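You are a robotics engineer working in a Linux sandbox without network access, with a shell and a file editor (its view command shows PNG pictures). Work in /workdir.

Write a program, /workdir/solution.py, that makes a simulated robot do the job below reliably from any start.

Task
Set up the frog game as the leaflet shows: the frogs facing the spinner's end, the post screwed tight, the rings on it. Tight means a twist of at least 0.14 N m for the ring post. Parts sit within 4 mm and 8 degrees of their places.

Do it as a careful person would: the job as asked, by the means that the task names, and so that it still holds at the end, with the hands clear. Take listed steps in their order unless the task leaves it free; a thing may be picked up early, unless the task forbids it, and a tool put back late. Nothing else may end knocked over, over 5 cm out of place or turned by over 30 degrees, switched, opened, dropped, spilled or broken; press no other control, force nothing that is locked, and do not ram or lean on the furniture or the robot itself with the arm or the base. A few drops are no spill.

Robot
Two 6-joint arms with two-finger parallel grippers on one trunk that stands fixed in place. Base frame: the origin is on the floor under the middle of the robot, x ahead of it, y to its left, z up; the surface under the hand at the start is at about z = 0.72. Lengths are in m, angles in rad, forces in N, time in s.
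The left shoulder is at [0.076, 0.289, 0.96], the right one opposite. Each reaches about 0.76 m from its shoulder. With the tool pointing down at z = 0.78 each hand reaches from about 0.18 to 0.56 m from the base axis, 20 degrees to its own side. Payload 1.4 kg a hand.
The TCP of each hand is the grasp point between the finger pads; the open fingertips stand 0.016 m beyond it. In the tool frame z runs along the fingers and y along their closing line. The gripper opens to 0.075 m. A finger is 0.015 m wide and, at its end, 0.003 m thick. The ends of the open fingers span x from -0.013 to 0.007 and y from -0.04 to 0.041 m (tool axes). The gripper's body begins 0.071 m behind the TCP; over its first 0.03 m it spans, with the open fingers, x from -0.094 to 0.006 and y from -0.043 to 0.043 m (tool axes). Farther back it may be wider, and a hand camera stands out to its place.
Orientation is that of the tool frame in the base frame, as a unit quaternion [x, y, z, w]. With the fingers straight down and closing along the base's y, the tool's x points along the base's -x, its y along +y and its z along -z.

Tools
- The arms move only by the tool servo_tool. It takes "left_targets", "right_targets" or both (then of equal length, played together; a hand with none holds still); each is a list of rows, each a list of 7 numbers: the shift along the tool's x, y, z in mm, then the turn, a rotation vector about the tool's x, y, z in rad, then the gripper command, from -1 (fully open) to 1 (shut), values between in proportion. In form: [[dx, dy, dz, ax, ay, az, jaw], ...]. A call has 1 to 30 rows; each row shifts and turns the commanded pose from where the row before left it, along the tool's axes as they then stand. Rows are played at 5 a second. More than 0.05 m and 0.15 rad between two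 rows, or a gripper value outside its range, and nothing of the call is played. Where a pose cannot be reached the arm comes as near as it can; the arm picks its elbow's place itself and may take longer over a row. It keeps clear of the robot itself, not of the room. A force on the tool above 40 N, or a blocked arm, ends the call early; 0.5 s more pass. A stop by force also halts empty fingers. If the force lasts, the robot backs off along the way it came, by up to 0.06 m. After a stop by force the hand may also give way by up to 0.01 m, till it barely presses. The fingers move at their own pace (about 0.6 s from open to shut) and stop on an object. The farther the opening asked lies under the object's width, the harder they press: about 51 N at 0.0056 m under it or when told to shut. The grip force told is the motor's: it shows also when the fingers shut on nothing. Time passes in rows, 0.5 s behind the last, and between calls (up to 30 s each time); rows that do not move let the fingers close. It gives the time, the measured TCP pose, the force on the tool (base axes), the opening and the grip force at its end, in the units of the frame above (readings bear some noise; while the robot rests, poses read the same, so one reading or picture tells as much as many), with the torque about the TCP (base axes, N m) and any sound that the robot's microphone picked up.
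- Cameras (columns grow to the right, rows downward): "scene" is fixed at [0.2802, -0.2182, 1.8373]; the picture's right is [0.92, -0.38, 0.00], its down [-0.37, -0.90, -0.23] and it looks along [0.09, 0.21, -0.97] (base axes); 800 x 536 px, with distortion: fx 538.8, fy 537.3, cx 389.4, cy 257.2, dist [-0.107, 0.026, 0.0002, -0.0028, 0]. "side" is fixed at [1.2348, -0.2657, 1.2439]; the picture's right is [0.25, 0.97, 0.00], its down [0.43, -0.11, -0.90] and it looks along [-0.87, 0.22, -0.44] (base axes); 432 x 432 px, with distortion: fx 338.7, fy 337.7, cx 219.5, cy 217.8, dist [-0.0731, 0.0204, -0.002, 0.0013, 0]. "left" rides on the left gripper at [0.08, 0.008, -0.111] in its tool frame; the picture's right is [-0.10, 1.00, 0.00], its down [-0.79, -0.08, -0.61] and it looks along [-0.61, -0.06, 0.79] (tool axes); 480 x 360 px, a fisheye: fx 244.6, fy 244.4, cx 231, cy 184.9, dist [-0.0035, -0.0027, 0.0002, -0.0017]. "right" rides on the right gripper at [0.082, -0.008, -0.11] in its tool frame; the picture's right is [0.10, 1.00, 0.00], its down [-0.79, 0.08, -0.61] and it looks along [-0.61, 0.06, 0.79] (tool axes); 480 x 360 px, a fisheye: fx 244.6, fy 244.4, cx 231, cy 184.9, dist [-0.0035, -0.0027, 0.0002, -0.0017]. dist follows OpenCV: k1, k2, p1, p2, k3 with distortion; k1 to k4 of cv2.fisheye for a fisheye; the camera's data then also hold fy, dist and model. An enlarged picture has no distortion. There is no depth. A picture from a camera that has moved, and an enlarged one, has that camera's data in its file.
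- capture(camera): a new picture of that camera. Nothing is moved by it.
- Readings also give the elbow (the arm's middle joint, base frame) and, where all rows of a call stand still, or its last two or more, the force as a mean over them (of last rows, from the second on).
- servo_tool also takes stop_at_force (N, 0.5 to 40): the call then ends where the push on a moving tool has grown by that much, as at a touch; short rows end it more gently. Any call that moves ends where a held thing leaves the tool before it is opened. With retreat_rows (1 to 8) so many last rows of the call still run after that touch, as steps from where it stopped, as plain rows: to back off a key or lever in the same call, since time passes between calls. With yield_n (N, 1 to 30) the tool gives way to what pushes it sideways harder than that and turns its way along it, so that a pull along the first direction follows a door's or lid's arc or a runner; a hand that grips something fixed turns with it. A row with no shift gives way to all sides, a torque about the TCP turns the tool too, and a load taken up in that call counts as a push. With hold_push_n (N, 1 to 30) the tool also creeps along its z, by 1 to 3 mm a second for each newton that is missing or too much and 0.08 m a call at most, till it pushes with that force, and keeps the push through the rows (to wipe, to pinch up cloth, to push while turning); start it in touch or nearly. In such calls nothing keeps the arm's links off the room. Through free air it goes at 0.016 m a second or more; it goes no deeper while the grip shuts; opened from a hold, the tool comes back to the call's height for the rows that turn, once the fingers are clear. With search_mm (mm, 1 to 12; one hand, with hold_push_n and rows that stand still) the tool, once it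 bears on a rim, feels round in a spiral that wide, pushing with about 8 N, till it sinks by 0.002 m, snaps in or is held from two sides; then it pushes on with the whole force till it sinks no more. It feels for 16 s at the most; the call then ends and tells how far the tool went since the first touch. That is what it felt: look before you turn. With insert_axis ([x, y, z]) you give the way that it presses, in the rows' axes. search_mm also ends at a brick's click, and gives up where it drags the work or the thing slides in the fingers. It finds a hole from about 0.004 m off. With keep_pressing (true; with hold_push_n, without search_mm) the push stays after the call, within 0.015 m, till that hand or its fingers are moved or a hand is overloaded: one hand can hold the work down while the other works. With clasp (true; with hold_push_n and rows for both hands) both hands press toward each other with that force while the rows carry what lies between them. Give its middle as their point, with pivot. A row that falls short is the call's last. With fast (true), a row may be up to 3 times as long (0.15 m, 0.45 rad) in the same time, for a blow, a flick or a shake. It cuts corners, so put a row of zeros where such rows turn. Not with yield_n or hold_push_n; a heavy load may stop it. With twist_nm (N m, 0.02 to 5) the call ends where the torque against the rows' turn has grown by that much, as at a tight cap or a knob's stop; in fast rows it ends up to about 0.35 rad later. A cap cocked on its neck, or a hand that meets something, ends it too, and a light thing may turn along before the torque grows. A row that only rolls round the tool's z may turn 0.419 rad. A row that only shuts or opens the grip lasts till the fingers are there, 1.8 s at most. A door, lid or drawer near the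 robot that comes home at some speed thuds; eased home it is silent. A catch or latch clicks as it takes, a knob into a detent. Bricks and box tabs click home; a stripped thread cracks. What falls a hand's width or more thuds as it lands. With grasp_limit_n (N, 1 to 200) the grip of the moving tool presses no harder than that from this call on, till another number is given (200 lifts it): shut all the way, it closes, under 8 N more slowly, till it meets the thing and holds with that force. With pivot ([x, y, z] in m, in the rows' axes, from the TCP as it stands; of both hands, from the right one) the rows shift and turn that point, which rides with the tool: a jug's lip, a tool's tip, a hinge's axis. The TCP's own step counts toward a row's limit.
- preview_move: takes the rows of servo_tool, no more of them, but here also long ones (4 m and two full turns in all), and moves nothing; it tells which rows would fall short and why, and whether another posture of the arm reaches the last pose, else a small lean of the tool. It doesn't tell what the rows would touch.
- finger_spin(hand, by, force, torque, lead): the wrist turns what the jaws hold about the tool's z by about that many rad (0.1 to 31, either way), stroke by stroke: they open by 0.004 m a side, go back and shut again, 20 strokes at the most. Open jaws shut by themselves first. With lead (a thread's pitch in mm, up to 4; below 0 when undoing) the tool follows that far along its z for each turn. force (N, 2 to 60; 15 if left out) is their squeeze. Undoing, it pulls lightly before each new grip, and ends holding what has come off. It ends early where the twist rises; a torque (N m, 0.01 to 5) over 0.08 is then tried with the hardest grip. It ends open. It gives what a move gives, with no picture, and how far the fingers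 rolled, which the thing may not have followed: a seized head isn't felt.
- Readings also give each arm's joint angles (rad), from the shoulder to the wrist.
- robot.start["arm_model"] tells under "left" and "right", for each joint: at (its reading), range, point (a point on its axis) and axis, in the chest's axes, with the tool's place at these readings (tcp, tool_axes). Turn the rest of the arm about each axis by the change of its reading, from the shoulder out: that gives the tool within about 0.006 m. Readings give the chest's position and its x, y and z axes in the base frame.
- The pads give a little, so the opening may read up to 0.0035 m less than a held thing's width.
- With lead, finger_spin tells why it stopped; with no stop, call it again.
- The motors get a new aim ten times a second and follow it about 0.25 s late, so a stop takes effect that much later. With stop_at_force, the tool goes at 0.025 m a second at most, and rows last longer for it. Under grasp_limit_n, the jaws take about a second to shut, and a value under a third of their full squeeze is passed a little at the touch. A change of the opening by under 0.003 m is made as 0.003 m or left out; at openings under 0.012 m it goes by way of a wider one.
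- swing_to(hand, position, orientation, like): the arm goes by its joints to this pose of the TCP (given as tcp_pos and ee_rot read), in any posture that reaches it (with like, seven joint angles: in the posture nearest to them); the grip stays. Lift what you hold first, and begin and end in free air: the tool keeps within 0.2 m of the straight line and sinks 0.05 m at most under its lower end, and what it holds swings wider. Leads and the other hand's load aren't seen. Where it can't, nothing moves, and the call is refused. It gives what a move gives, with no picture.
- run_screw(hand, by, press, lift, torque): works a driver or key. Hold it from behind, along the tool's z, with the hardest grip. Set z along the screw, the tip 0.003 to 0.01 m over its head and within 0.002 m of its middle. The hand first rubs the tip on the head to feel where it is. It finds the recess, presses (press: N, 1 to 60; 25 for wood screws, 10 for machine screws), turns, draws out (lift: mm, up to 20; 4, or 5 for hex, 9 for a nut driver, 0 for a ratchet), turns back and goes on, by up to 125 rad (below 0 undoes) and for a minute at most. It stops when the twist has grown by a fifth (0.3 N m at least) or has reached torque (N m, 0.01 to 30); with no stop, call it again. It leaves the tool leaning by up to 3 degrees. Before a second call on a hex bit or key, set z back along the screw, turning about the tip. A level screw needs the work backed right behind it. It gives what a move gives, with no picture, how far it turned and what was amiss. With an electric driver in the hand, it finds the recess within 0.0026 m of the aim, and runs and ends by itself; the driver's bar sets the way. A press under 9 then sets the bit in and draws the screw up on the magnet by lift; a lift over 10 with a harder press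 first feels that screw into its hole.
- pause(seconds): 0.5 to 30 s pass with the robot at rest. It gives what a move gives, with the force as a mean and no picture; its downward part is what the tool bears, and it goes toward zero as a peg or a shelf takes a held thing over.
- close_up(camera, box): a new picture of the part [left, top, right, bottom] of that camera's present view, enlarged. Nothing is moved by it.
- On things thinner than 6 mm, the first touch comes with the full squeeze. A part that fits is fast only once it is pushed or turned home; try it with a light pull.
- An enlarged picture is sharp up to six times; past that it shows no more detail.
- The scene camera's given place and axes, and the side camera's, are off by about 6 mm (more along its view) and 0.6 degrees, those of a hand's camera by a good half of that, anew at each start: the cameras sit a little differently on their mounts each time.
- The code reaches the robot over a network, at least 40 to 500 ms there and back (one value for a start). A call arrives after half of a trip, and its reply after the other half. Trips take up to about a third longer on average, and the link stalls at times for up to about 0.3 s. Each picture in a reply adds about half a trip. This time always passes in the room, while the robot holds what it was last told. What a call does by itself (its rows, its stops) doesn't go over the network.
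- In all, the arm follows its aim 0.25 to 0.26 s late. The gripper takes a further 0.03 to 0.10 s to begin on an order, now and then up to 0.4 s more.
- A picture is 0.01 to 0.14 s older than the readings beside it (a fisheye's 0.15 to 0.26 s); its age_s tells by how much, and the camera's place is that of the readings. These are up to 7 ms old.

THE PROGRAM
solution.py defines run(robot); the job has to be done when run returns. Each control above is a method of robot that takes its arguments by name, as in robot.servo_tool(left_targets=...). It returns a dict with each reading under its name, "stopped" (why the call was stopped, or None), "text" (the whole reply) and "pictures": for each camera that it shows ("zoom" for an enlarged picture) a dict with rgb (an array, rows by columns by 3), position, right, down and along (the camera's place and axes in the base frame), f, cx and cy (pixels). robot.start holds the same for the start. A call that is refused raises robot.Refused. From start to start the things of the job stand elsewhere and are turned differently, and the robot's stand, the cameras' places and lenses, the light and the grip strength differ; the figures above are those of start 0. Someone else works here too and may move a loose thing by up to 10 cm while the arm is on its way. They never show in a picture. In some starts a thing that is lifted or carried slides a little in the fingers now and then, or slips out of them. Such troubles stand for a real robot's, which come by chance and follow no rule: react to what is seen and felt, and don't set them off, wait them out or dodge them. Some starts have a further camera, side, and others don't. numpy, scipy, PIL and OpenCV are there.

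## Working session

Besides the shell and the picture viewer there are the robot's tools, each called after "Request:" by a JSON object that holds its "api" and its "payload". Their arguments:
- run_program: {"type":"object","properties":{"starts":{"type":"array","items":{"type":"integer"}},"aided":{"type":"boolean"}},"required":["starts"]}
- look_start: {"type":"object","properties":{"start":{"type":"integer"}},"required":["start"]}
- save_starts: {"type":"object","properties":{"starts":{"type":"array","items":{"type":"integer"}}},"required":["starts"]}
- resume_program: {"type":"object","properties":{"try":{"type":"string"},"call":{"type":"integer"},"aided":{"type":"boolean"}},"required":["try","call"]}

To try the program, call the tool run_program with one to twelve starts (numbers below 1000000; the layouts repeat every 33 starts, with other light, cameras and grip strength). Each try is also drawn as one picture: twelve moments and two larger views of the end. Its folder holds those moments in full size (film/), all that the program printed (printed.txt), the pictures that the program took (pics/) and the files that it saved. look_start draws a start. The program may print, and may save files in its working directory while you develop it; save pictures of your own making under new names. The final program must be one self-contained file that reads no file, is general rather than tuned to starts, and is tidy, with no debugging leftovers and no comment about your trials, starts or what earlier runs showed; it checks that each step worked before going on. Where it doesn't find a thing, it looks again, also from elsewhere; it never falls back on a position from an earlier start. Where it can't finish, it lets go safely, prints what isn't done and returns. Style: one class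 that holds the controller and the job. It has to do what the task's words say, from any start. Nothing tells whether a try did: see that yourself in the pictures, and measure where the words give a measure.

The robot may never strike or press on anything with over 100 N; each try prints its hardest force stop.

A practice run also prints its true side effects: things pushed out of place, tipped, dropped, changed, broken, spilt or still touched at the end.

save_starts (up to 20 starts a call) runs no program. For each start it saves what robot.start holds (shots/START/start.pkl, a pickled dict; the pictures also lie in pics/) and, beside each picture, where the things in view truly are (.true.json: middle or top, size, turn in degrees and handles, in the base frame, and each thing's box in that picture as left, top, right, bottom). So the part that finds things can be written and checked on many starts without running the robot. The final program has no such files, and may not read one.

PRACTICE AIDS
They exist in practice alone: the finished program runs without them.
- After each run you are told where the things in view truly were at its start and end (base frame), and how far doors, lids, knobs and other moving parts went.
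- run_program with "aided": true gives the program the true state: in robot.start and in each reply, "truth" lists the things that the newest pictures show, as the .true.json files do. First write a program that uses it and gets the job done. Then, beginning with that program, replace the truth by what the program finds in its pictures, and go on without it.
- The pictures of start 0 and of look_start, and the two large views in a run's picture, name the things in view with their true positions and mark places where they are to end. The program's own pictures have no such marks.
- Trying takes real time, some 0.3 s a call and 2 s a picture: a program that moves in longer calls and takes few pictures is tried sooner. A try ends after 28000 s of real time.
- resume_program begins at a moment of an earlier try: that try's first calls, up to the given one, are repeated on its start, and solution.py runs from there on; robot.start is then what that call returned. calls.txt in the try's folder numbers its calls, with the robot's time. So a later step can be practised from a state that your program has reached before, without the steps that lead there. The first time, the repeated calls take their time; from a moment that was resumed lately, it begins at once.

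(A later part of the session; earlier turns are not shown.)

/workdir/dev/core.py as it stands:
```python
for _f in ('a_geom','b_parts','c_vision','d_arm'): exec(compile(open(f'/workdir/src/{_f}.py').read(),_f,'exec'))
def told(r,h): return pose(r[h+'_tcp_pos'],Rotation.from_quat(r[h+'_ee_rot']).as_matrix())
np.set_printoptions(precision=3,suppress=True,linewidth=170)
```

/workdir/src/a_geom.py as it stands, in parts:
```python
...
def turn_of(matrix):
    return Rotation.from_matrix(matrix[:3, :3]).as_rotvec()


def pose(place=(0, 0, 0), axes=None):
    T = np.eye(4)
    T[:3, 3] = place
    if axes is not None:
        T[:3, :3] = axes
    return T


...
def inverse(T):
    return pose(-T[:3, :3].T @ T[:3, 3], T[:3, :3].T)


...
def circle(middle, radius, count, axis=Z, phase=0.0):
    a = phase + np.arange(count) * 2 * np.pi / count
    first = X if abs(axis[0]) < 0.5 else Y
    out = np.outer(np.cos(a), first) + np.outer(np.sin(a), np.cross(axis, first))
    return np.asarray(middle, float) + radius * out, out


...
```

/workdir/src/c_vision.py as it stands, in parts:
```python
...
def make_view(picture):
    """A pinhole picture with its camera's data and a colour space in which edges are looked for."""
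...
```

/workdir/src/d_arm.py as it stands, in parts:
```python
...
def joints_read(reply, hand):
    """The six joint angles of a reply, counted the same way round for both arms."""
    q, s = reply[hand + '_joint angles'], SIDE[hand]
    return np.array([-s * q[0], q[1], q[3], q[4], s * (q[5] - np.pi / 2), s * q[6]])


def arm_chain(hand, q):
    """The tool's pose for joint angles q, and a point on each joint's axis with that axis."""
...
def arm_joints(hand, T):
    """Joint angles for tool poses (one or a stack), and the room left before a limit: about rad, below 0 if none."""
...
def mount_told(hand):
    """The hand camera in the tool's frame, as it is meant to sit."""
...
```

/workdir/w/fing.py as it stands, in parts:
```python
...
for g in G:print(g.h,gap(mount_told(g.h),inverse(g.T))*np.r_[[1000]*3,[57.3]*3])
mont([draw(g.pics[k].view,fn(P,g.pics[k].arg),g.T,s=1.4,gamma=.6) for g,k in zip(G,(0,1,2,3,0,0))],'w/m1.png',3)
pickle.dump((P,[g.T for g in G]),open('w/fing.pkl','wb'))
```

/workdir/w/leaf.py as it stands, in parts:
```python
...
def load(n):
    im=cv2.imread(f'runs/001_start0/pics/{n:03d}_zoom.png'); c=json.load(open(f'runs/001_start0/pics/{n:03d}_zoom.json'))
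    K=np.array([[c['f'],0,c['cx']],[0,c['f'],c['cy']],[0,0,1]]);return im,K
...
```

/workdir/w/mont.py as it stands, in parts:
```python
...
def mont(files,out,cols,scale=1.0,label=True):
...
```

Request:
{"api": "run_program", "payload": {"starts": [1,6]}}

```text
start 1: the program ran to its end; ended at 99 s after 72 calls; force stops 0; side effects: none; picture: runs/008_start1/film.png
truly, at the start (base frame, m): green game deck middle [0.506, 0.348, 0.76], turned -82.0 degrees; blue lane divider middle [0.601, -0.109, 0.748], turned -5.0 degrees; red side board middle [0.595, -0.185, 0.763], turned -5.0 degrees; blue lane divider middle [0.598, -0.147, 0.748], turned -5.0 degrees; red side board middle [0.591, -0.223, 0.763], turned -5.0 degrees; yellow back board middle [0.588, -0.261, 0.783], turned -5.0 degrees; game leg middle [0.283, 0.402, 0.77], turned -92.0 degrees; game leg middle [0.282, 0.35, 0.77], turned -92.0 degrees; game leg middle [0.28, 0.298, 0.77], turned -92.0 degrees; game leg middle [0.279, 0.246, 0.77], turned -92.0 degrees; large brass frog middle [0.308, -0.32, 0.749], turned -48.0 degrees; small brass frog middle [0.353, -0.15, 0.742], turned 170.0 degrees; small brass frog middle [0.291, -0.396, 0.742], turned 120.0 degrees; paddle spinner middle [0.404, -0.356, 0.73], turned -172.0 degrees; brass throwing ring middle [0.449, -0.219, 0.724], turned -43.0 degrees; brass throwing ring middle [0.498, -0.402, 0.724], turned -103.0 degrees
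truly, at the end (base frame, m): green game deck middle [0.506, 0.348, 0.76], turned -82.0 degrees; blue lane divider middle [0.601, -0.109, 0.748], turned -5.0 degrees; red side board middle [0.595, -0.185, 0.763], turned -5.0 degrees; blue lane divider middle [0.598, -0.147, 0.748], turned -5.0 degrees; red side board middle [0.591, -0.223, 0.763], turned -5.0 degrees; yellow back board middle [0.588, -0.261, 0.783], turned -5.0 degrees; game leg middle [0.283, 0.402, 0.77], turned -92.0 degrees; game leg middle [0.282, 0.35, 0.77], turned -92.0 degrees; game leg middle [0.28, 0.298, 0.77], turned -92.0 degrees; game leg middle [0.279, 0.246, 0.77], turned -92.0 degrees; large brass frog middle [0.308, -0.32, 0.749], turned -48.0 degrees; small brass frog middle [0.353, -0.15, 0.742], turned 170.0 degrees; small brass frog middle [0.291, -0.396, 0.742], turned 120.0 degrees; paddle spinner middle [0.404, -0.356, 0.73], turned -172.0 degrees; brass throwing ring middle [0.449, -0.219, 0.724], turned -43.0 degrees; brass throwing ring middle [0.498, -0.402, 0.724], turned -103.0 degrees
left [ 0.     0.183  1.692  1.167 -0.     0.   ] 0.3682288159784348
right [ 0.     0.183  1.692  1.167 -0.     0.   ] 0.3682288159784348
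clock: 1.7
left_tcp_pos: [0.3599, 0.3003, 0.9584]
left_ee_rot: [-0.002, 0.999, 0.002, 0.047]
left_contact_force: [4.8, 0.4, 1.0]
left_moment: [0.01, 0.02, -0.01]
left_gripper_width: 0.075
left_grip_force: 0.1
left_joint angles: [0.0, 0.188, 0.0, 1.691, 1.168, 1.574, 0.005]
left_elbow: [0.1291, 0.3, 1.219]
right_tcp_pos: [0.3575, -0.2975, 0.9586]
right_ee_rot: [0.002, 0.999, 0.001, 0.048]
right_contact_force: [0.6, -0.6, -0.2]
right_moment: [0.01, 0.01, -0.05]
right_gripper_width: 0.075
right_grip_force: 0.1
right_joint angles: [0.005, 0.178, 0.0, 1.702, 1.164, 1.569, 0.01]
right_elbow: [0.1271, -0.2998, 1.2199]
left joints allow a turn about the tool's z of: [2.094, -2.094]
right joints allow a turn about the tool's z of: [2.094, -2.094]
chest position: [0.0, 0.0001, 0.9599]
chest axes: [[1.0, 0.0, 0.0], [0.0, 1.0, 0.0], [0.0, 0.0, 1.0]]
left [-0.112  0.719  1.068  1.187 -0.11  -0.578] 0.3475440511621375
right [0.112 0.719 1.068 1.187 0.11  0.578] 0.3475440511621375
left [ 0.2    0.802  0.992  0.798 -0.    -0.   ] 0.36057502217297477
right [-0.2    0.802  0.992  0.798  0.     0.   ] 0.36057502217297477
left [-0.172  0.723  0.937  0.866  0.356  0.458] 0.30990731391269843
right [ 0.172  0.723  0.937  0.866 -0.356 -0.458] 0.30990731391269843
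left [ 0.598  0.585  1.226  1.331 -0.     1.102] 0.20373934334411947
right [-0.598  0.585  1.226  1.331 -0.    -1.102] 0.20373934334411947
left [ 0.091  0.482  1.107  1.353 -0.461 -1.144] 0.18193402665208258
right [-0.091  0.482  1.107  1.353  0.461  1.144] 0.18193402665208258

start 6: the program ran to its end; ended at 86 s after 72 calls; force stops 0; side effects: none; picture: runs/008_start6/film.png
truly, at the start (base frame, m): green game deck middle [0.549, 0.32, 0.76], turned -96.0 degrees; blue lane divider middle [0.614, -0.192, 0.748], turned -20.0 degrees; red side board middle [0.589, -0.264, 0.763], turned -20.0 degrees; blue lane divider middle [0.602, -0.228, 0.748], turned -20.0 degrees; red side board middle [0.576, -0.299, 0.763], turned -20.0 degrees; yellow back board middle [0.563, -0.335, 0.783], turned -20.0 degrees; game leg middle [0.388, 0.37, 0.77], turned -90.0 degrees; game leg middle [0.387, 0.318, 0.77], turned -90.0 degrees; game leg middle [0.387, 0.266, 0.77], turned -90.0 degrees; game leg middle [0.386, 0.214, 0.77], turned -90.0 degrees; large brass frog middle [0.358, -0.167, 0.749], turned -111.0 degrees; small brass frog middle [0.675, -0.05, 0.742], turned -72.0 degrees; small brass frog middle [0.316, -0.088, 0.742], turned -98.0 degrees; paddle spinner middle [0.362, -0.335, 0.73], turned -115.0 degrees; brass throwing ring middle [0.552, -0.45, 0.724], turned 99.0 degrees; brass throwing ring middle [0.333, -0.231, 0.724], turned -101.0 degrees
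truly, at the end (base frame, m): green game deck middle [0.549, 0.32, 0.76], turned -96.0 degrees; blue lane divider middle [0.614, -0.192, 0.748], turned -20.0 degrees; red side board middle [0.589, -0.264, 0.763], turned -20.0 degrees; blue lane divider middle [0.602, -0.228, 0.748], turned -20.0 degrees; red side board middle [0.576, -0.299, 0.763], turned -20.0 degrees; yellow back board middle [0.563, -0.335, 0.783], turned -20.0 degrees; game leg middle [0.388, 0.37, 0.77], turned -90.0 degrees; game leg middle [0.387, 0.318, 0.77], turned -90.0 degrees; game leg middle [0.387, 0.266, 0.77], turned -90.0 degrees; game leg middle [0.386, 0.214, 0.77], turned -90.0 degrees; large brass frog middle [0.358, -0.167, 0.749], turned -111.0 degrees; small brass frog middle [0.675, -0.05, 0.742], turned -72.0 degrees; small brass frog middle [0.316, -0.088, 0.742], turned -98.0 degrees; paddle spinner middle [0.362, -0.335, 0.73], turned -115.0 degrees; brass throwing ring middle [0.552, -0.45, 0.724], turned 99.0 degrees; brass throwing ring middle [0.333, -0.231, 0.724], turned -101.0 degrees
left [ 0.     0.183  1.692  1.167 -0.     0.   ] 0.3682288159784348
right [ 0.     0.183  1.692  1.167 -0.     0.   ] 0.3682288159784348
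clock: 1.8
left_tcp_pos: [0.3587, 0.3001, 0.9588]
left_ee_rot: [-0.002, 0.999, 0.002, 0.048]
left_contact_force: [2.9, -0.8, 0.5]
left_moment: [0.0, 0.04, 0.05]
left_gripper_width: 0.075
left_grip_force: 0.0
left_joint angles: [0.002, 0.183, 0.0, 1.696, 1.166, 1.574, 0.005]
left_elbow: [0.128, 0.3, 1.2201]
right_tcp_pos: [0.3598, -0.3007, 0.9607]
right_ee_rot: [0.0, 0.999, -0.001, 0.048]
right_contact_force: [-2.5, 0.4, -0.4]
right_moment: [-0.04, 0.0, -0.05]
right_gripper_width: 0.075
right_grip_force: 0.1
right_joint angles: [-0.002, 0.185, 0.0, 1.684, 1.175, 1.573, -0.002]
right_elbow: [0.1291, -0.3, 1.2188]
left joints allow a turn about the tool's z of: [2.094, -2.094]
right joints allow a turn about the tool's z of: [2.094, -2.094]
chest position: [-0.0001, 0.0001, 0.9601]
chest axes: [[1.0, 0.0, 0.0], [0.0, 1.0, 0.0], [0.0, 0.0, 1.0]]
left [-0.112  0.719  1.068  1.187 -0.11  -0.578] 0.3475440511621375
right [0.112 0.719 1.068 1.187 0.11  0.578] 0.3475440511621375
left [ 0.2    0.802  0.992  0.798 -0.    -0.   ] 0.36057502217297477
right [-0.2    0.802  0.992  0.798  0.     0.   ] 0.36057502217297477
left [-0.172  0.723  0.937  0.866  0.356  0.458] 0.30990731391269843
right [ 0.172  0.723  0.937  0.866 -0.356 -0.458] 0.30990731391269843
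left [ 0.598  0.585  1.226  1.331 -0.     1.102] 0.20373934334411947
right [-0.598  0.585  1.226  1.331 -0.    -1.102] 0.20373934334411947
left [ 0.091  0.482  1.107  1.353 -0.461 -1.144] 0.18193402665208258
right [-0.091  0.482  1.107  1.353  0.461  1.144] 0.18193402665208258
```

```bash
cd /workdir; cat > w/fr.py <<'E'
import sys,pickle;sys.path[:0]=['dev','w']
from core import *
def grav(h,q):
    T,P,A=arm_chain(h,q)
    ms=[(1.4,(P[1]+P[2])/2,2),(1.0,(P[2]+P[3])/2,3),(0.45,P[3]*0.5+P[4]*0.5,4),(0.4,P[4],5),(0.7,P[4]+0.06*T[:3,2],6)]
    return np.array([sum(np.cross(c-P[j],[0,0,-9.81*m])@A[j] for m,c,k in ms if j<k) for j in range(6)])
import matplotlib;matplotlib.use('Agg');import matplotlib.pyplot as plt
fig,ax=plt.subplots(4,6,figsize=(22,13));row=0
for s in (1,6):
    log,st=pickle.load(open(f'runs/008_start{s}/log.pkl','rb'))
    print('real',sum(l['dt'] for l in log),log[-1]['read']['clock'])
    for h in HANDS:
        Q=np.array([joints_read(l['read'],h) for l in log]);Cq=np.array([l['cmd'][h] for l in log]);Q2=np.array([arm_joints(h,told(l['read'],h))[0] for l in log])
        print(s,h,'ik-read',(Q2-Q).mean(0)*1000,(Q2-Q).std(0)*1000)
        d=np.diff(Q,axis=0);e=(Cq-Q)[1:]
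        print(' pause move',np.array([d[i] for i,l in enumerate(log[1:]) if l['tag'][0]=='pause']).std(0)*1000)
        for j in range(6):
            a=ax[row,j];a.scatter(np.arange(len(e)),e[:,j]*1000,c=np.where(d[:,j]>0.003,'r',np.where(d[:,j]<-0.003,'b','gray')),s=14);a.grid();a.set_title(f'{s} {h} J{j+1}')
            a.plot([grav(h,q)[j] for q in Q[1:]],'k-',lw=.5)
        row+=1
plt.tight_layout();plt.savefig('w/m1.png',dpi=80)
E
python3 w/fr.py
```

```text
Traceback (most recent call last):
  File "/workdir/w/fr.py", line 7, in <module>
    import matplotlib;matplotlib.use('Agg');import matplotlib.pyplot as plt
    ^^^^^^^^^^^^^^^^^
ModuleNotFoundError: No module named 'matplotlib'
```

View /workdir/w/m1.png

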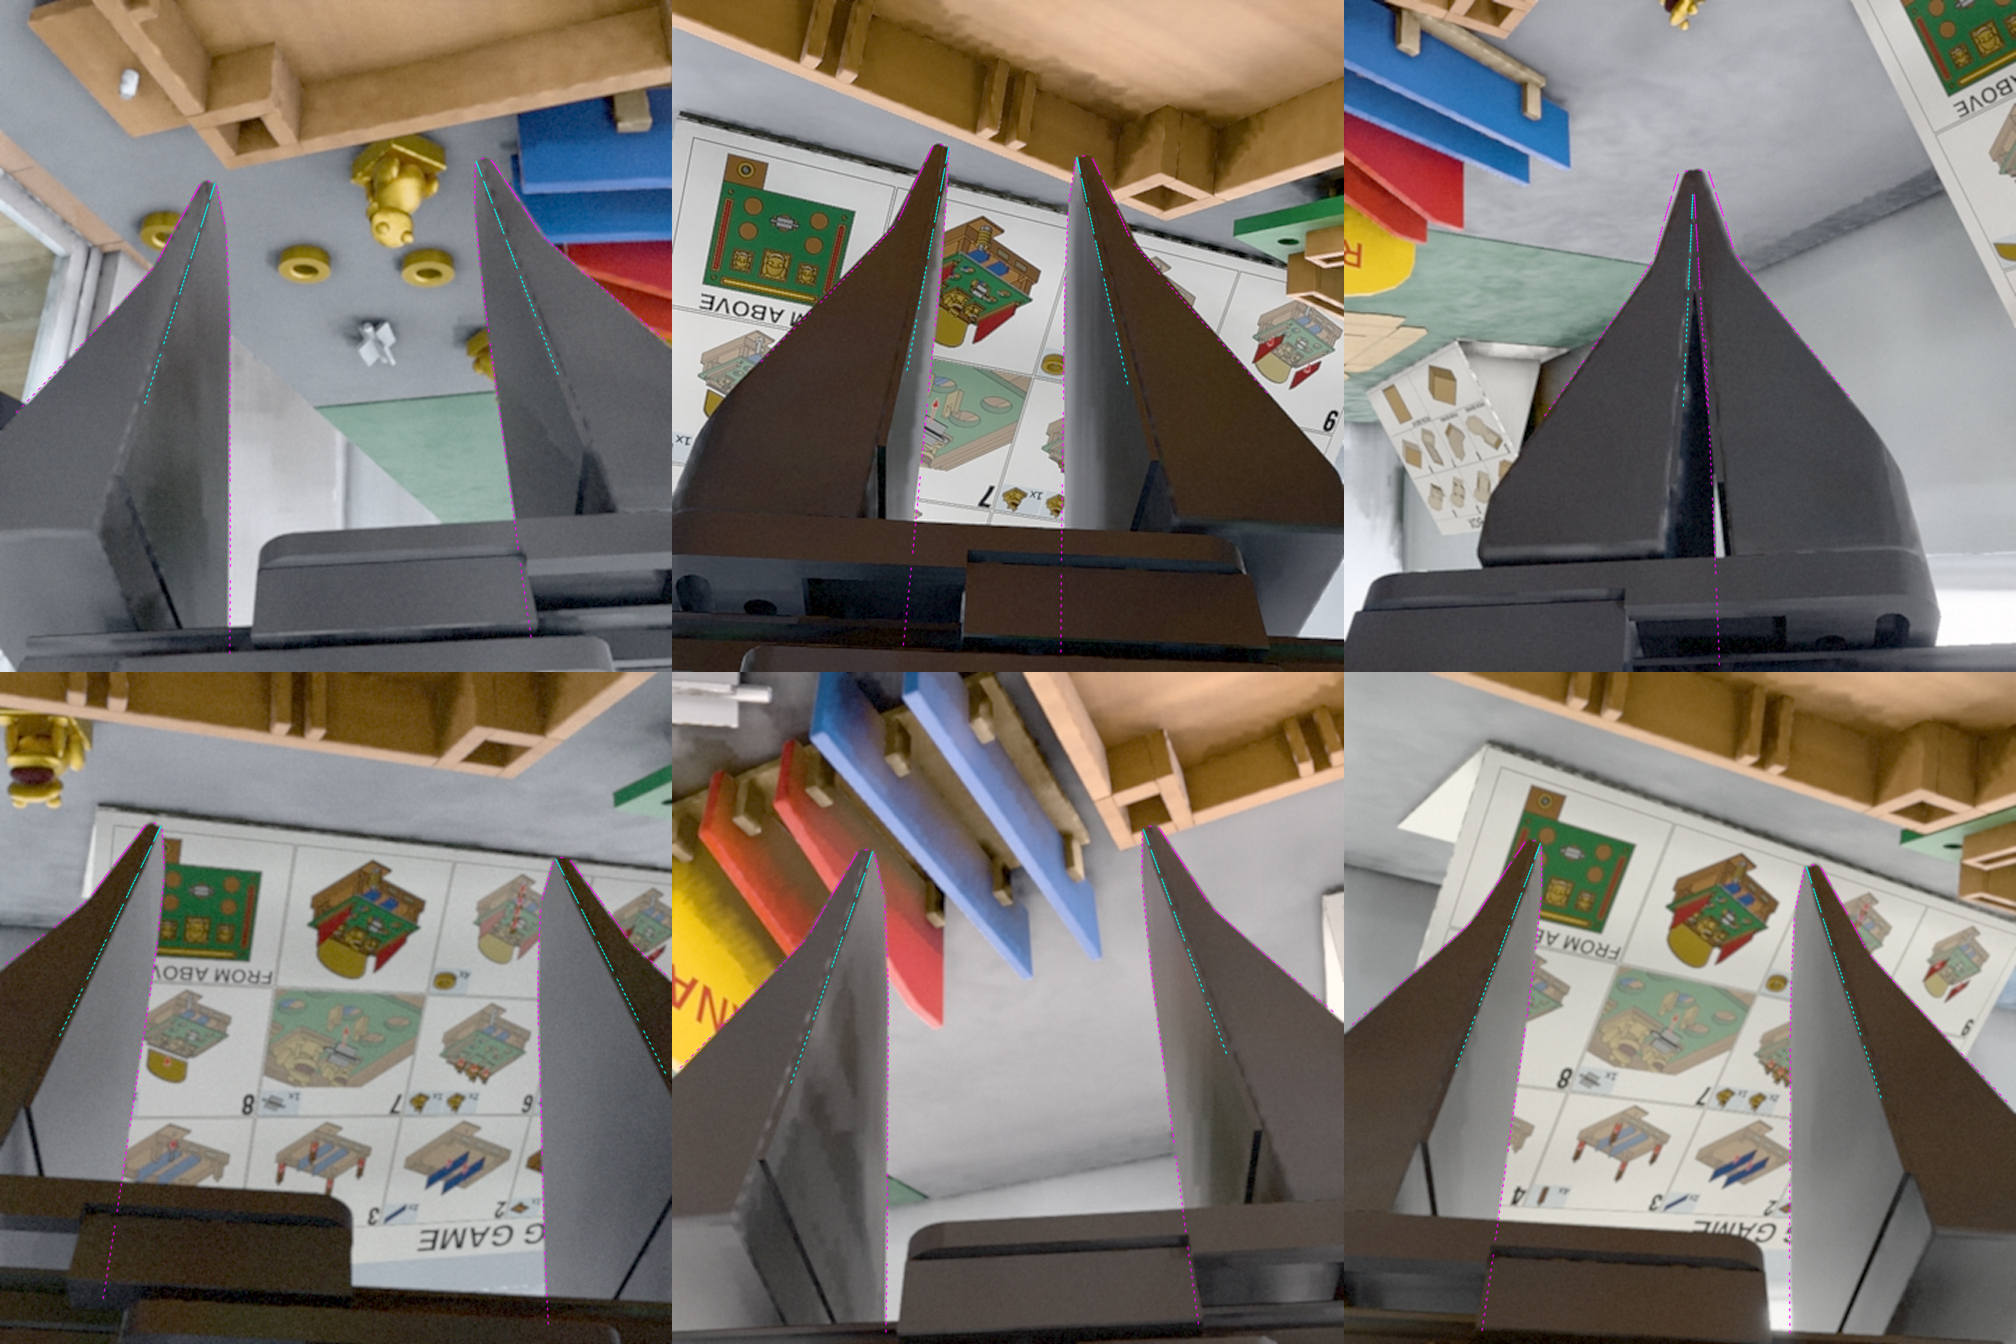

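```bash
cd /workdir; cat > w/plot.py <<'E'
import numpy as np,cv2
def plot(series,title='',W=330,H=240,ylim=None):
    im=np.full((H,W,3),255,np.uint8);xs=np.concatenate([s[0] for s in series]);ys=np.concatenate([s[1] for s in series])
    lo,hi=ylim or (ys.min(),ys.max());hi+=1e-9;x0,x1=xs.min(),xs.max()+1e-9
    f=lambda x,y:(int(30+(x-x0)/(x1-x0)*(W-40)),int(H-15-(y-lo)/(hi-lo)*(H-35)))
    st=10**np.floor(np.log10((hi-lo)/3));st*=(1 if (hi-lo)/st<8 else 2 if (hi-lo)/st<16 else 5)
    for y in np.arange(np.ceil(lo/st)*st,hi,st):cv2.line(im,f(x0,y),f(x1,y),(210,210,210));cv2.putText(im,f'{y:.3g}',(0,f(x0,y)[1]+4),0,0.35,(0,0,0))
    for x,y,c in series:
        for a,b in zip(x,y):cv2.circle(im,f(a,b),2,c,-1)
    cv2.putText(im,f'{title} x:{x0:.3g}..{x1:.3g}',(40,12),0,0.42,(0,0,0));return im
E
python3 - <<'E'
s=open('/workdir/w/fr.py').read()
s=s.replace("import matplotlib;matplotlib.use('Agg');import matplotlib.pyplot as plt\nfig,ax=plt.subplots(4,6,figsize=(22,13));row=0","from plot import plot;from mont import mont\nims=[]")
i=s.index("        for j in range(6):\n            a=ax")
s=s[:i]+'''        t=np.arange(len(e));g=np.array([grav(h,q) for q in Q[1:]])
        for j in range(6):
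            up=d[:,j]>0.003;dn=d[:,j]<-0.003;st=~(up|dn)
            ims.append(plot([(t,g[:,j],(0,0,0))]+[(t[m],e[m,j]*1000,c) for m,c in((up,(0,0,255)),(dn,(255,0,0)),(st,(170,170,170)))],f'{s} {h} J{j+1}'))
mont(ims,'w/m1.png',6)
'''
open('/workdir/w/fr.py','w').write(s)
E
python3 w/fr.py
```

```text
real 84.4696912765503 99.3
1 left ik-read [-0.016  0.102 -0.032 -0.108  0.208  0.166] [0.649 1.15  1.772 1.618 1.013 0.834]
 pause move [1.118 0.745 0.    0.    0.745 1.   ]
1 right ik-read [-0.071  0.025  0.123 -0.178 -0.072 -0.082] [0.746 1.126 1.981 1.605 1.039 0.923]
 pause move [1.    0.898 0.    2.646 1.    1.374]
real 78.16398167610168 85.7
6 left ik-read [ 0.115 -0.149  0.349 -0.256  0.054  0.137] [0.653 1.354 2.158 1.951 1.079 0.951]
 pause move [0.    0.745 1.491 0.745 0.    1.374]
6 right ik-read [ 0.093  0.037  0.143 -0.018  0.016  0.082] [0.618 1.261 1.86  1.56  1.028 1.068]
 pause move [0.    0.    0.    0.373 0.745 0.   ]
```

View /workdir/w/m1.png

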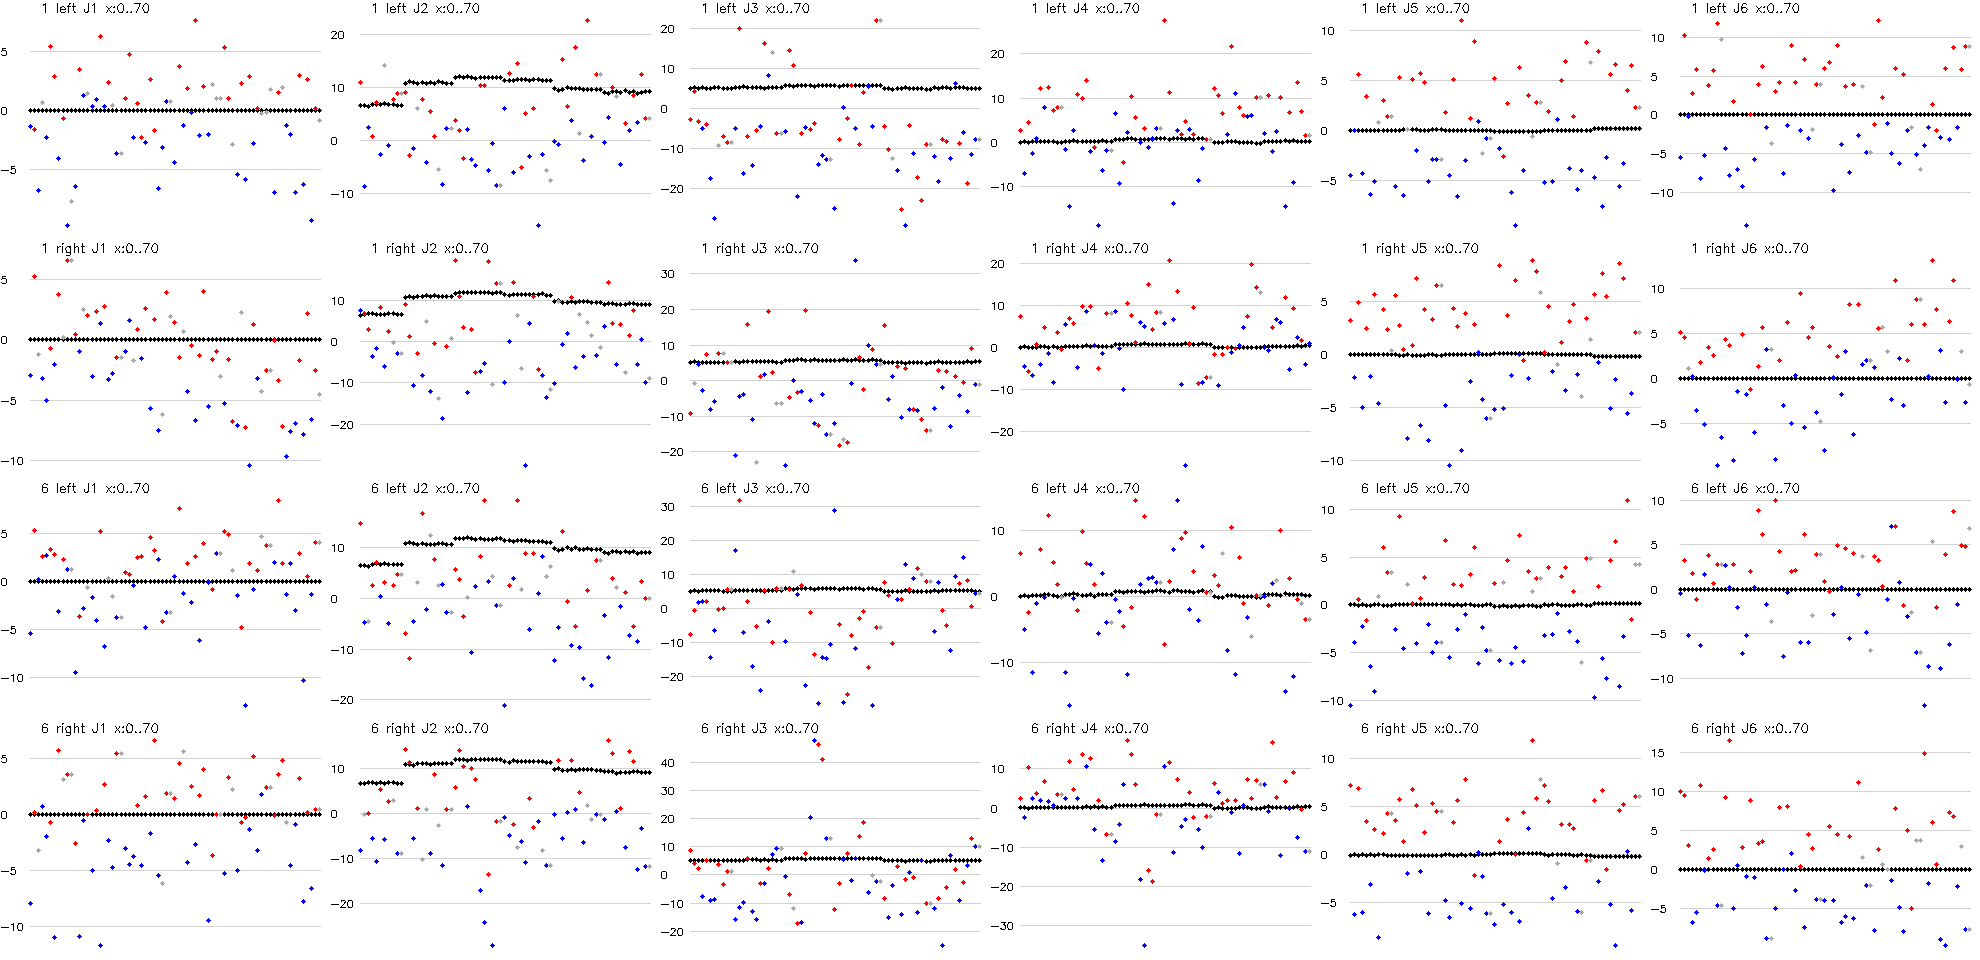

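```bash
cd /workdir; cat > w/fr2.py <<'E'
import sys,pickle;sys.path[:0]=['dev','w']
from core import *
from plot import plot;from mont import mont
D=[];E=[];Ep=[];W=[];N=[];EC=[];DC=[];ECp=[]
for s in (1,6):
    log,st=pickle.load(open(f'runs/008_start{s}/log.pkl','rb'))
    for h in HANDS:
        Q=np.array([joints_read(l['read'],h) for l in log]);Cq=np.array([l['cmd'][h] for l in log])
        P=[arm_chain(h,q)[0] for q in Q];C=[arm_chain(h,q)[0] for q in Cq]
        ec=np.array([np.r_[c[:3,3]-p[:3,3],turn_of(c[:3,:3]@p[:3,:3].T)] for c,p in zip(C,P)])
        for i in range(1,len(log)):
            if log[i]['tag'][0]!='step':continue
            D.append(Cq[i]-Cq[i-1]);E.append(Cq[i]-Q[i]);Ep.append(Cq[i-1]-Q[i-1]);EC.append(ec[i]);ECp.append(ec[i-1]);DC.append(np.r_[C[i][:3,3]-C[i-1][:3,3],turn_of(C[i][:3,:3]@C[i-1][:3,:3].T)])
        if s==1 and h=='left':
            for i in range(24,36):print(log[i]['tag'],log[i]['n'],round(log[i]['read']['clock']-log[i-1]['read']['clock'],2),((Cq[i]-Cq[i-1])*1000).round(0),((Cq[i]-Q[i])*1000).round(0),(ec[i,:3]*1000).round(1),log[i]['read'][h+'_contact_force'])
D,E,Ep,EC,DC,ECp=[np.array(a)*1000 for a in(D,E,Ep,EC,DC,ECp)]
ims=[plot([(D[:,j],E[:,j],(0,0,0))],f'J{j+1} e vs step') for j in range(6)]+[plot([(Ep[:,j],E[:,j],(0,0,0))],f'J{j+1} e vs prev e') for j in range(6)]+[plot([(DC[:,j],EC[:,j],(0,0,0))],f'cart{j} e vs step') for j in range(6)]
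mont(ims,'w/m1.png',6)
for j in range(6):
    A=np.c_[np.ones(len(D)),np.tanh(D/8),D/50,Ep];x=np.linalg.lstsq(A,E[:,j],rcond=None)[0];print(j,E[:,j].std().round(1),(E[:,j]-A@x).std().round(1),x.round(1))
E
python3 w/fr2.py
```

```text
('big', 2) 8 2.6 [ 337.  107. -117. -339.  179.  632.] [ 1.  4. -6.  7.  2.  3.] [-0.5  0.6 -0.6] [7.8, 1.2, 0.9]
('step', 2) 1 1.1 [ 28.  29.  43. -50. -58.  58.] [ 5.  2. 15. -9. -4.  4.] [-1.8  1.3 -5. ] [1.4, -0.7, 0.5]
('step', 2) 2 1.2 [ -57.   -1.    6.  101.  118. -115.] [-2. -3. 11. -5.  5. -8.] [-1.4 -0.3 -1.3] [-5.5, -0.8, -1.1]
('step', 2) 2 1.2 [   8.    2.  -99. -115. -113.  -10.] [  1.   2. -22.   2.  -7.  -1.] [4.2 0.  6.5] [3.1, 1.2, 0.0]
('step', 2) 2 1.2 [ 32. -41.  62.  38.  77.  89.] [-2. -4. -6. 10. 11.  9.] [-0.8 -0.   3.2] [7.8, 1.6, 2.1]
('step', 2) 2 1.4 [-35. -17. -46.  74. -80.  26.] [-3. -5. -5.  6. -3.  4.] [ 0.1 -2.2  3.6] [0.0, 0.3, -0.9]
('step', 2) 2 1.2 [ 19.  24.  27. -36.  42. -58.] [ 3. 10. -5. -0.  1. -2.] [ 0.5  1.8 -3.7] [-2.8, -1.1, -0.4]
('step', 2) 2 1.5 [27. 30. 54. 59. 87. 81.] [-2. 10. -4.  3.  9.  7.] [-0.6  0.1 -4.2] [7.0, 1.1, 1.0]
('step', 2) 2 1.2 [ -36.  -39.  -17. -102.  -35. -113.] [ -7.  -6. -14.  -1.   1.  -3.] [ 4.4 -2.6  7.9] [-6.5, -1.0, -1.0]
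('step', 2) 1 1.0 [ -2.   0. -10.  -3.  -4.   1.] [ -3.  -1. -12.   1.  -2.  -2.] [ 2.8 -1.6  4.3] [3.8, 0.7, 0.1]
('step', 2) 2 1.3 [ -7. -12. -59. -24. -98.  95.] [  1.  -8. -13.   3.  -1.   4.] [1.9 0.5 8.9] [-4.3, 0.0, -1.8]
('pause', 2) 0 1.8 [0. 0. 0. 0. 0. 0.] [  1.  -8. -13.   3.  -1.   4.] [1.9 0.5 8.9] [-0.2, 1.1, -1.2]
0 4.1 2.8 [-0.6  2.6 -0.2 -0.3 -0.   0.   0.1  1.5  0.5  0.2  0.1 -0.2 -0.6  0.2  0.   0.   0.  -0.  -0.1]
1 8.5 5.3 [-0.2  1.5  5.   1.7 -0.3  0.1  0.8 -1.7  3.  -2.1  0.6 -0.4 -0.2  0.1  0.2 -0.2 -0.1 -0.   0.1]
2 12.0 9.7 [-0.9 -1.2  0.9  2.5 -1.4 -0.2 -0.7 -0.3 -1.1  2.6  0.2  0.2 -0.2 -0.1 -0.   0.5 -0.  -0.1 -0.1]
3 8.2 5.9 [ 0.1 -1.2 -0.8  1.2  4.  -0.4 -0.3  2.8  1.  -1.3  0.5  0.5  0.6 -0.1 -0.1 -0.2  0.2  0.1  0. ]
4 4.9 2.5 [-0.2  0.6 -0.1  0.1 -0.3  3.5 -0.2 -0.9 -0.2 -0.2  0.   0.8  0.4 -0.1 -0.  -0.  -0.   0.1  0. ]
5 5.4 3.3 [ 0.6  0.   0.6  0.2 -0.2  0.4  3.4  0.1 -0.5 -0.3 -0.  -0.1  0.9 -0.1 -0.  -0.  -0.   0.1  0.2]
```

View /workdir/w/m1.png

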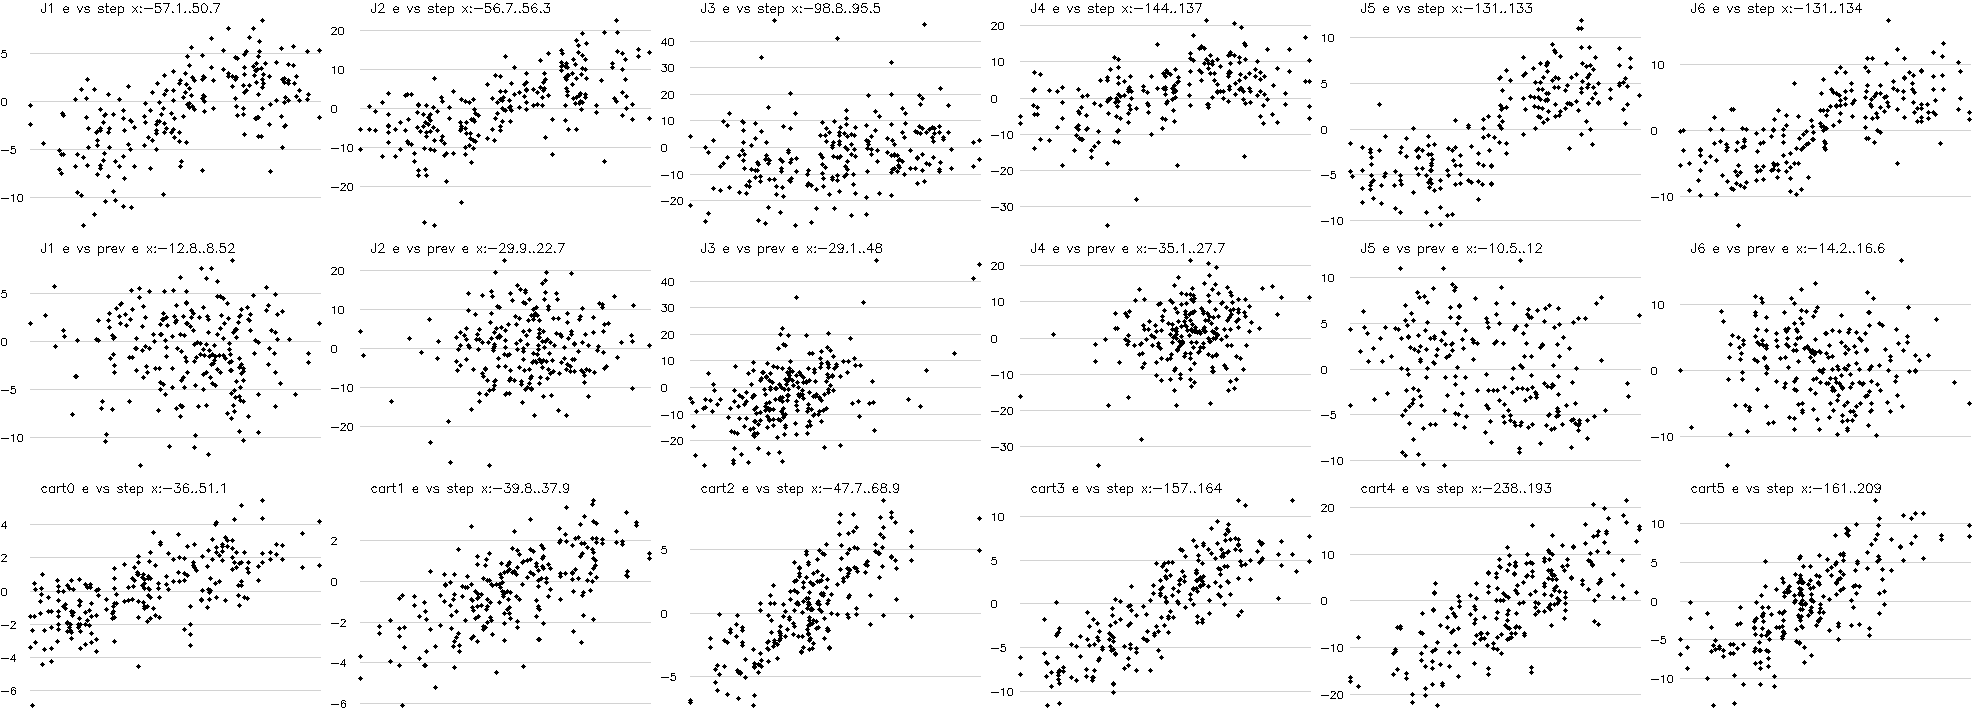

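```bash
cd /workdir; cat > w/fr3.py <<'E'
import sys,pickle;sys.path[:0]=['dev','w']
from core import *
L=[l for l in pickle.load(open('runs/007_start0/log.pkl','rb')) if l['tag'][0]=='step']
h='right';T0=arm_chain(h,joints_read(L[0]['read'],h))[0]
q0=arm_joints(h,T0)[0];M=mount_told(h)
for l in L:
    c=l['tag'][1];qc=arm_joints(h,pose(T0[:3,3]+c*MM,T0[:3,:3]))[0];q=joints_read(l['read'],h)
    Tc=make_view(l['pic']).told@inverse(M);q2=arm_joints(h,Tc)[0]
    print(c.astype(int),((qc-q0)*1000).round(0).astype(int),((q-q0)*1000).round(0).astype(int),((q2-q0)*1000).round(0).astype(int),((Tc[:3,3]-T0[:3,3])*1000).round(1),((told(l['read'],h)[:3,3]-T0[:3,3])*1000).round(1))
E
python3 w/fr3.py
```

```text
[0 0 0] [0 0 0 0 0 0] [0 0 0 0 0 0] [ 0 -2 10 -8  0  0] [-0.8 -0.6 -1.4] [-0.2 -0.3  0. ]
[0 1 0] [ 2  2 -4  2 -1 -1] [ 0  5 -1  0  0 -1] [ 0  4  9 -9  0  0] [-1.4 -0.8 -4.1] [-0.5 -0.4 -2.8]
[0 2 0] [ 3  4 -8  5 -2 -3] [ 0  5 -5  2  0 -1] [ 1  4  6 -8  0 -1] [-0.8 -0.  -3.2] [-0.   0.4 -1.7]
[0 3 0] [  5   7 -13   7  -3  -4] [  0   8 -10   5   0  -1] [ 2  6  0 -5  0 -1] [-0.4  0.8 -2.8] [ 0.5  0.3 -1.6]
[0 2 0] [ 3  4 -8  5 -2 -3] [  0   8 -10   5   0  -1] [ 1  6  0 -5  0 -1] [-0.2  0.5 -2.8] [ 0.6  0.8 -1.4]
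[0 1 0] [ 2  2 -4  2 -1 -1] [  0   8 -10   5   0   0] [ 0  6  0 -5  0  0] [ 0.1 -0.1 -2.7] [ 0.9  0.4 -1.2]
[0 0 0] [0 0 0 0 0 0] [ -1   8 -10   5   0   0] [-1  6  0 -5  0  1] [ 0.3 -0.4 -2.7] [ 1.4  0.1 -1.3]
[ 0 -1  0] [-2 -2  4 -2  1  1] [-3  8 -8  4  0  2] [-2  7  1 -5  0  2] [ 0.5 -1.1 -3.2] [ 1.2 -0.7 -1.8]
[ 0 -2  0] [-3 -4  8 -5  2  3] [-5  8 -3  2  2  4] [-5  7  6 -7  1  5] [ 0.1 -3.3 -4.8] [ 0.7 -2.7 -3.3]
[ 0 -1  0] [-2 -2  4 -2  1  1] [-3  8 -3  2  0  4] [-2  7  6 -6  0  3] [-0.8 -1.8 -5.1] [ 0.5 -2.2 -2.9]
[0 0 0] [0 0 0 0 0 0] [-3  8 -3  2  0  4] [-3  7  6 -7  0  3] [-0.5 -2.4 -4.8] [ 0.3 -1.9 -3.6]
[1 0 0] [-1  3 -6  3  1  1] [-3  8 -3  2  0  4] [-3  7  6 -7  0  4] [-0.4 -2.5 -4.8] [ 0.4 -2.1 -3.6]
[2 0 0] [ -2   6 -12   5   1   2] [ -5  12 -12   4   0   4] [-4  9 -1 -6  0  4] [ 1.2 -1.8 -4.1] [ 2.2 -1.3 -2.6]
[3 0 0] [ -3  10 -18   8   2   3] [ -5  15 -19   7   0   4] [-5 13 -9 -3  0  4] [ 2.7 -1.5 -3.7] [ 3.3 -1.  -2.5]
[2 0 0] [ -2   6 -12   5   1   2] [ -5  15 -19   7   0   4] [ -4  13 -10  -2   0   4] [ 2.7 -1.2 -3.6] [ 3.3 -0.8 -2.4]
[1 0 0] [-1  3 -6  3  1  1] [ -5  15 -17   7   0   4] [-4 13 -5 -4  0  4] [ 1.6 -1.8 -4.6] [ 2.6 -1.1 -3.2]
[0 0 0] [0 0 0 0 0 0] [-3 15 -8  4  0  4] [-4 13  2 -5  0  4] [-0.4 -2.7 -7.1] [ 0.5 -2.2 -5.3]
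[-1  0  0] [ 1 -3  6 -3 -1 -1] [-3 15 -8  4  0  4] [-4 13  2 -5  0  4] [-0.4 -2.7 -7.1] [ 0.5 -2.3 -5.5]
[-2  0  0] [ 2 -6 12 -5 -1 -2] [-3 14 -1  2  0  4] [-2 12 10 -8  0  4] [-2.2 -3.1 -8.9] [-0.9 -2.4 -7. ]
[-1  0  0] [ 1 -3  6 -3 -1 -1] [-3 14 -1  2  0  4] [-3 12 10 -9  0  4] [-2.2 -3.2 -9. ] [-1.  -2.5 -7.4]
[0 0 0] [0 0 0 0 0 0] [-3 14 -1  2  0  4] [-4 12 10 -9  1  4] [-1.7 -3.6 -8.7] [-0.7 -2.5 -6.8]
[0 0 1] [ 0 -2 -1  3  0  0] [-3 14 -1  2  0  4] [-4 12 10 -9  1  4] [-1.7 -3.6 -8.7] [-0.6 -2.9 -7.1]
[0 0 2] [ 0 -3 -2  6  0  0] [-3 14 -1  4  0  4] [-4 12 10 -7  1  4] [-2.  -3.7 -8.5] [-0.8 -2.9 -6.8]
[0 0 3] [ 0 -5 -4  9  0  0] [-5 14 -7  9  0  4] [-4 12  4  0  0  4] [-1.6 -3.6 -7.3] [-0.5 -3.7 -6.1]
[0 0 2] [ 0 -3 -2  6  0  0] [-3 14 -7  9  0  4] [-3 12  4  0  0  4] [-1.8 -3.2 -7.3] [-1.  -2.6 -5.9]
[0 0 1] [ 0 -2 -1  3  0  0] [-5 14 -7  9  0  4] [ 0 13  4 -1 -1  4] [-2.4 -2.1 -7.9] [-0.6 -3.1 -6. ]
[0 0 0] [0 0 0 0 0 0] [-5 14 -7  7  0  4] [-4 12  5 -3  0  4] [-1.2 -3.6 -7.4] [-0.4 -3.  -6. ]
[ 0  0 -1] [ 0  2  1 -3  0  0] [-3 14 -7  4  0  4] [-3 13  4 -5  0  4] [-1.1 -2.9 -7.6] [-0.2 -2.2 -5.9]
[ 0  0 -2] [ 0  3  2 -6  0  0] [-3 14 -5  4  0  4] [-3 13  4 -6  0  4] [-0.8 -2.8 -7.4] [-0.  -2.3 -5.8]
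[ 0  0 -1] [ 0  2  1 -3  0  0] [-3 14 -7  4  0  4] [-3 12  4 -6  0  4] [-0.8 -2.8 -7.3] [ 0.1 -2.2 -5.5]
[0 0 0] [0 0 0 0 0 0] [-3 14 -7  4  0  4] [-3 12  4 -5  0  4] [-0.7 -2.8 -7. ] [ 0.1 -2.5 -5.4]
[  0   0 -10] [  0  17  11 -28   0   0] [ -3  22  -3 -19   0   4] [ -3  21   9 -30   0   4] [  1.4  -1.4 -10.9] [ 2.5 -0.8 -9.6]
[0 0 0] [0 0 0 0 0 0] [-3 21 -3  2  0  4] [-3 19  6 -8  0  4] [ -2.1  -3.5 -11.4] [-1.  -3.2 -9.8]
[  0   0 -10] [  0  17  11 -28   0   0] [ -3  22  -3 -19   0   4] [ -3  22   6 -28   0   4] [  1.6  -1.2 -10.8] [ 2.5 -0.7 -9.3]
[0 0 0] [0 0 0 0 0 0] [-1 21 -7  2  0  4] [-4 19  3 -7  0  4] [ -1.   -3.2 -10.3] [-1.  -1.4 -8.6]
[ 0 10  0] [ 17  23 -43  23  -8 -15] [  9  28 -48  23  -3  -7] [ 10  24 -37  13  -3  -7] [ 1.7  7.1 -2.1] [ 2.7  7.6 -0.9]
[0 0 0] [0 0 0 0 0 0] [ -1  22 -10   7  -2   0] [ 0 20  0 -2 -2  1] [ -2.3  -2.3 -10.5] [-1.3 -2.  -8.9]
[  0 -10   0] [-17 -21  41 -22   9  15] [-19   0  28 -16   5  18] [-20  -1  39 -25   6  18] [ -0.8 -12.8  -9.6] [  0.1 -12.   -7.6]
[0 0 0] [0 0 0 0 0 0] [-10   3   0  -2   4   9] [ -9   2   9 -11   4   9] [ 1.7 -4.4 -2.8] [ 2.5 -4.3 -1.2]
[0 0 0] [0 0 0 0 0 0] [-8  5 -3  0  4  9] [ -9   3   6 -10   4   9] [ 2.2 -4.  -2.7] [ 2.9 -3.8 -1. ]
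```

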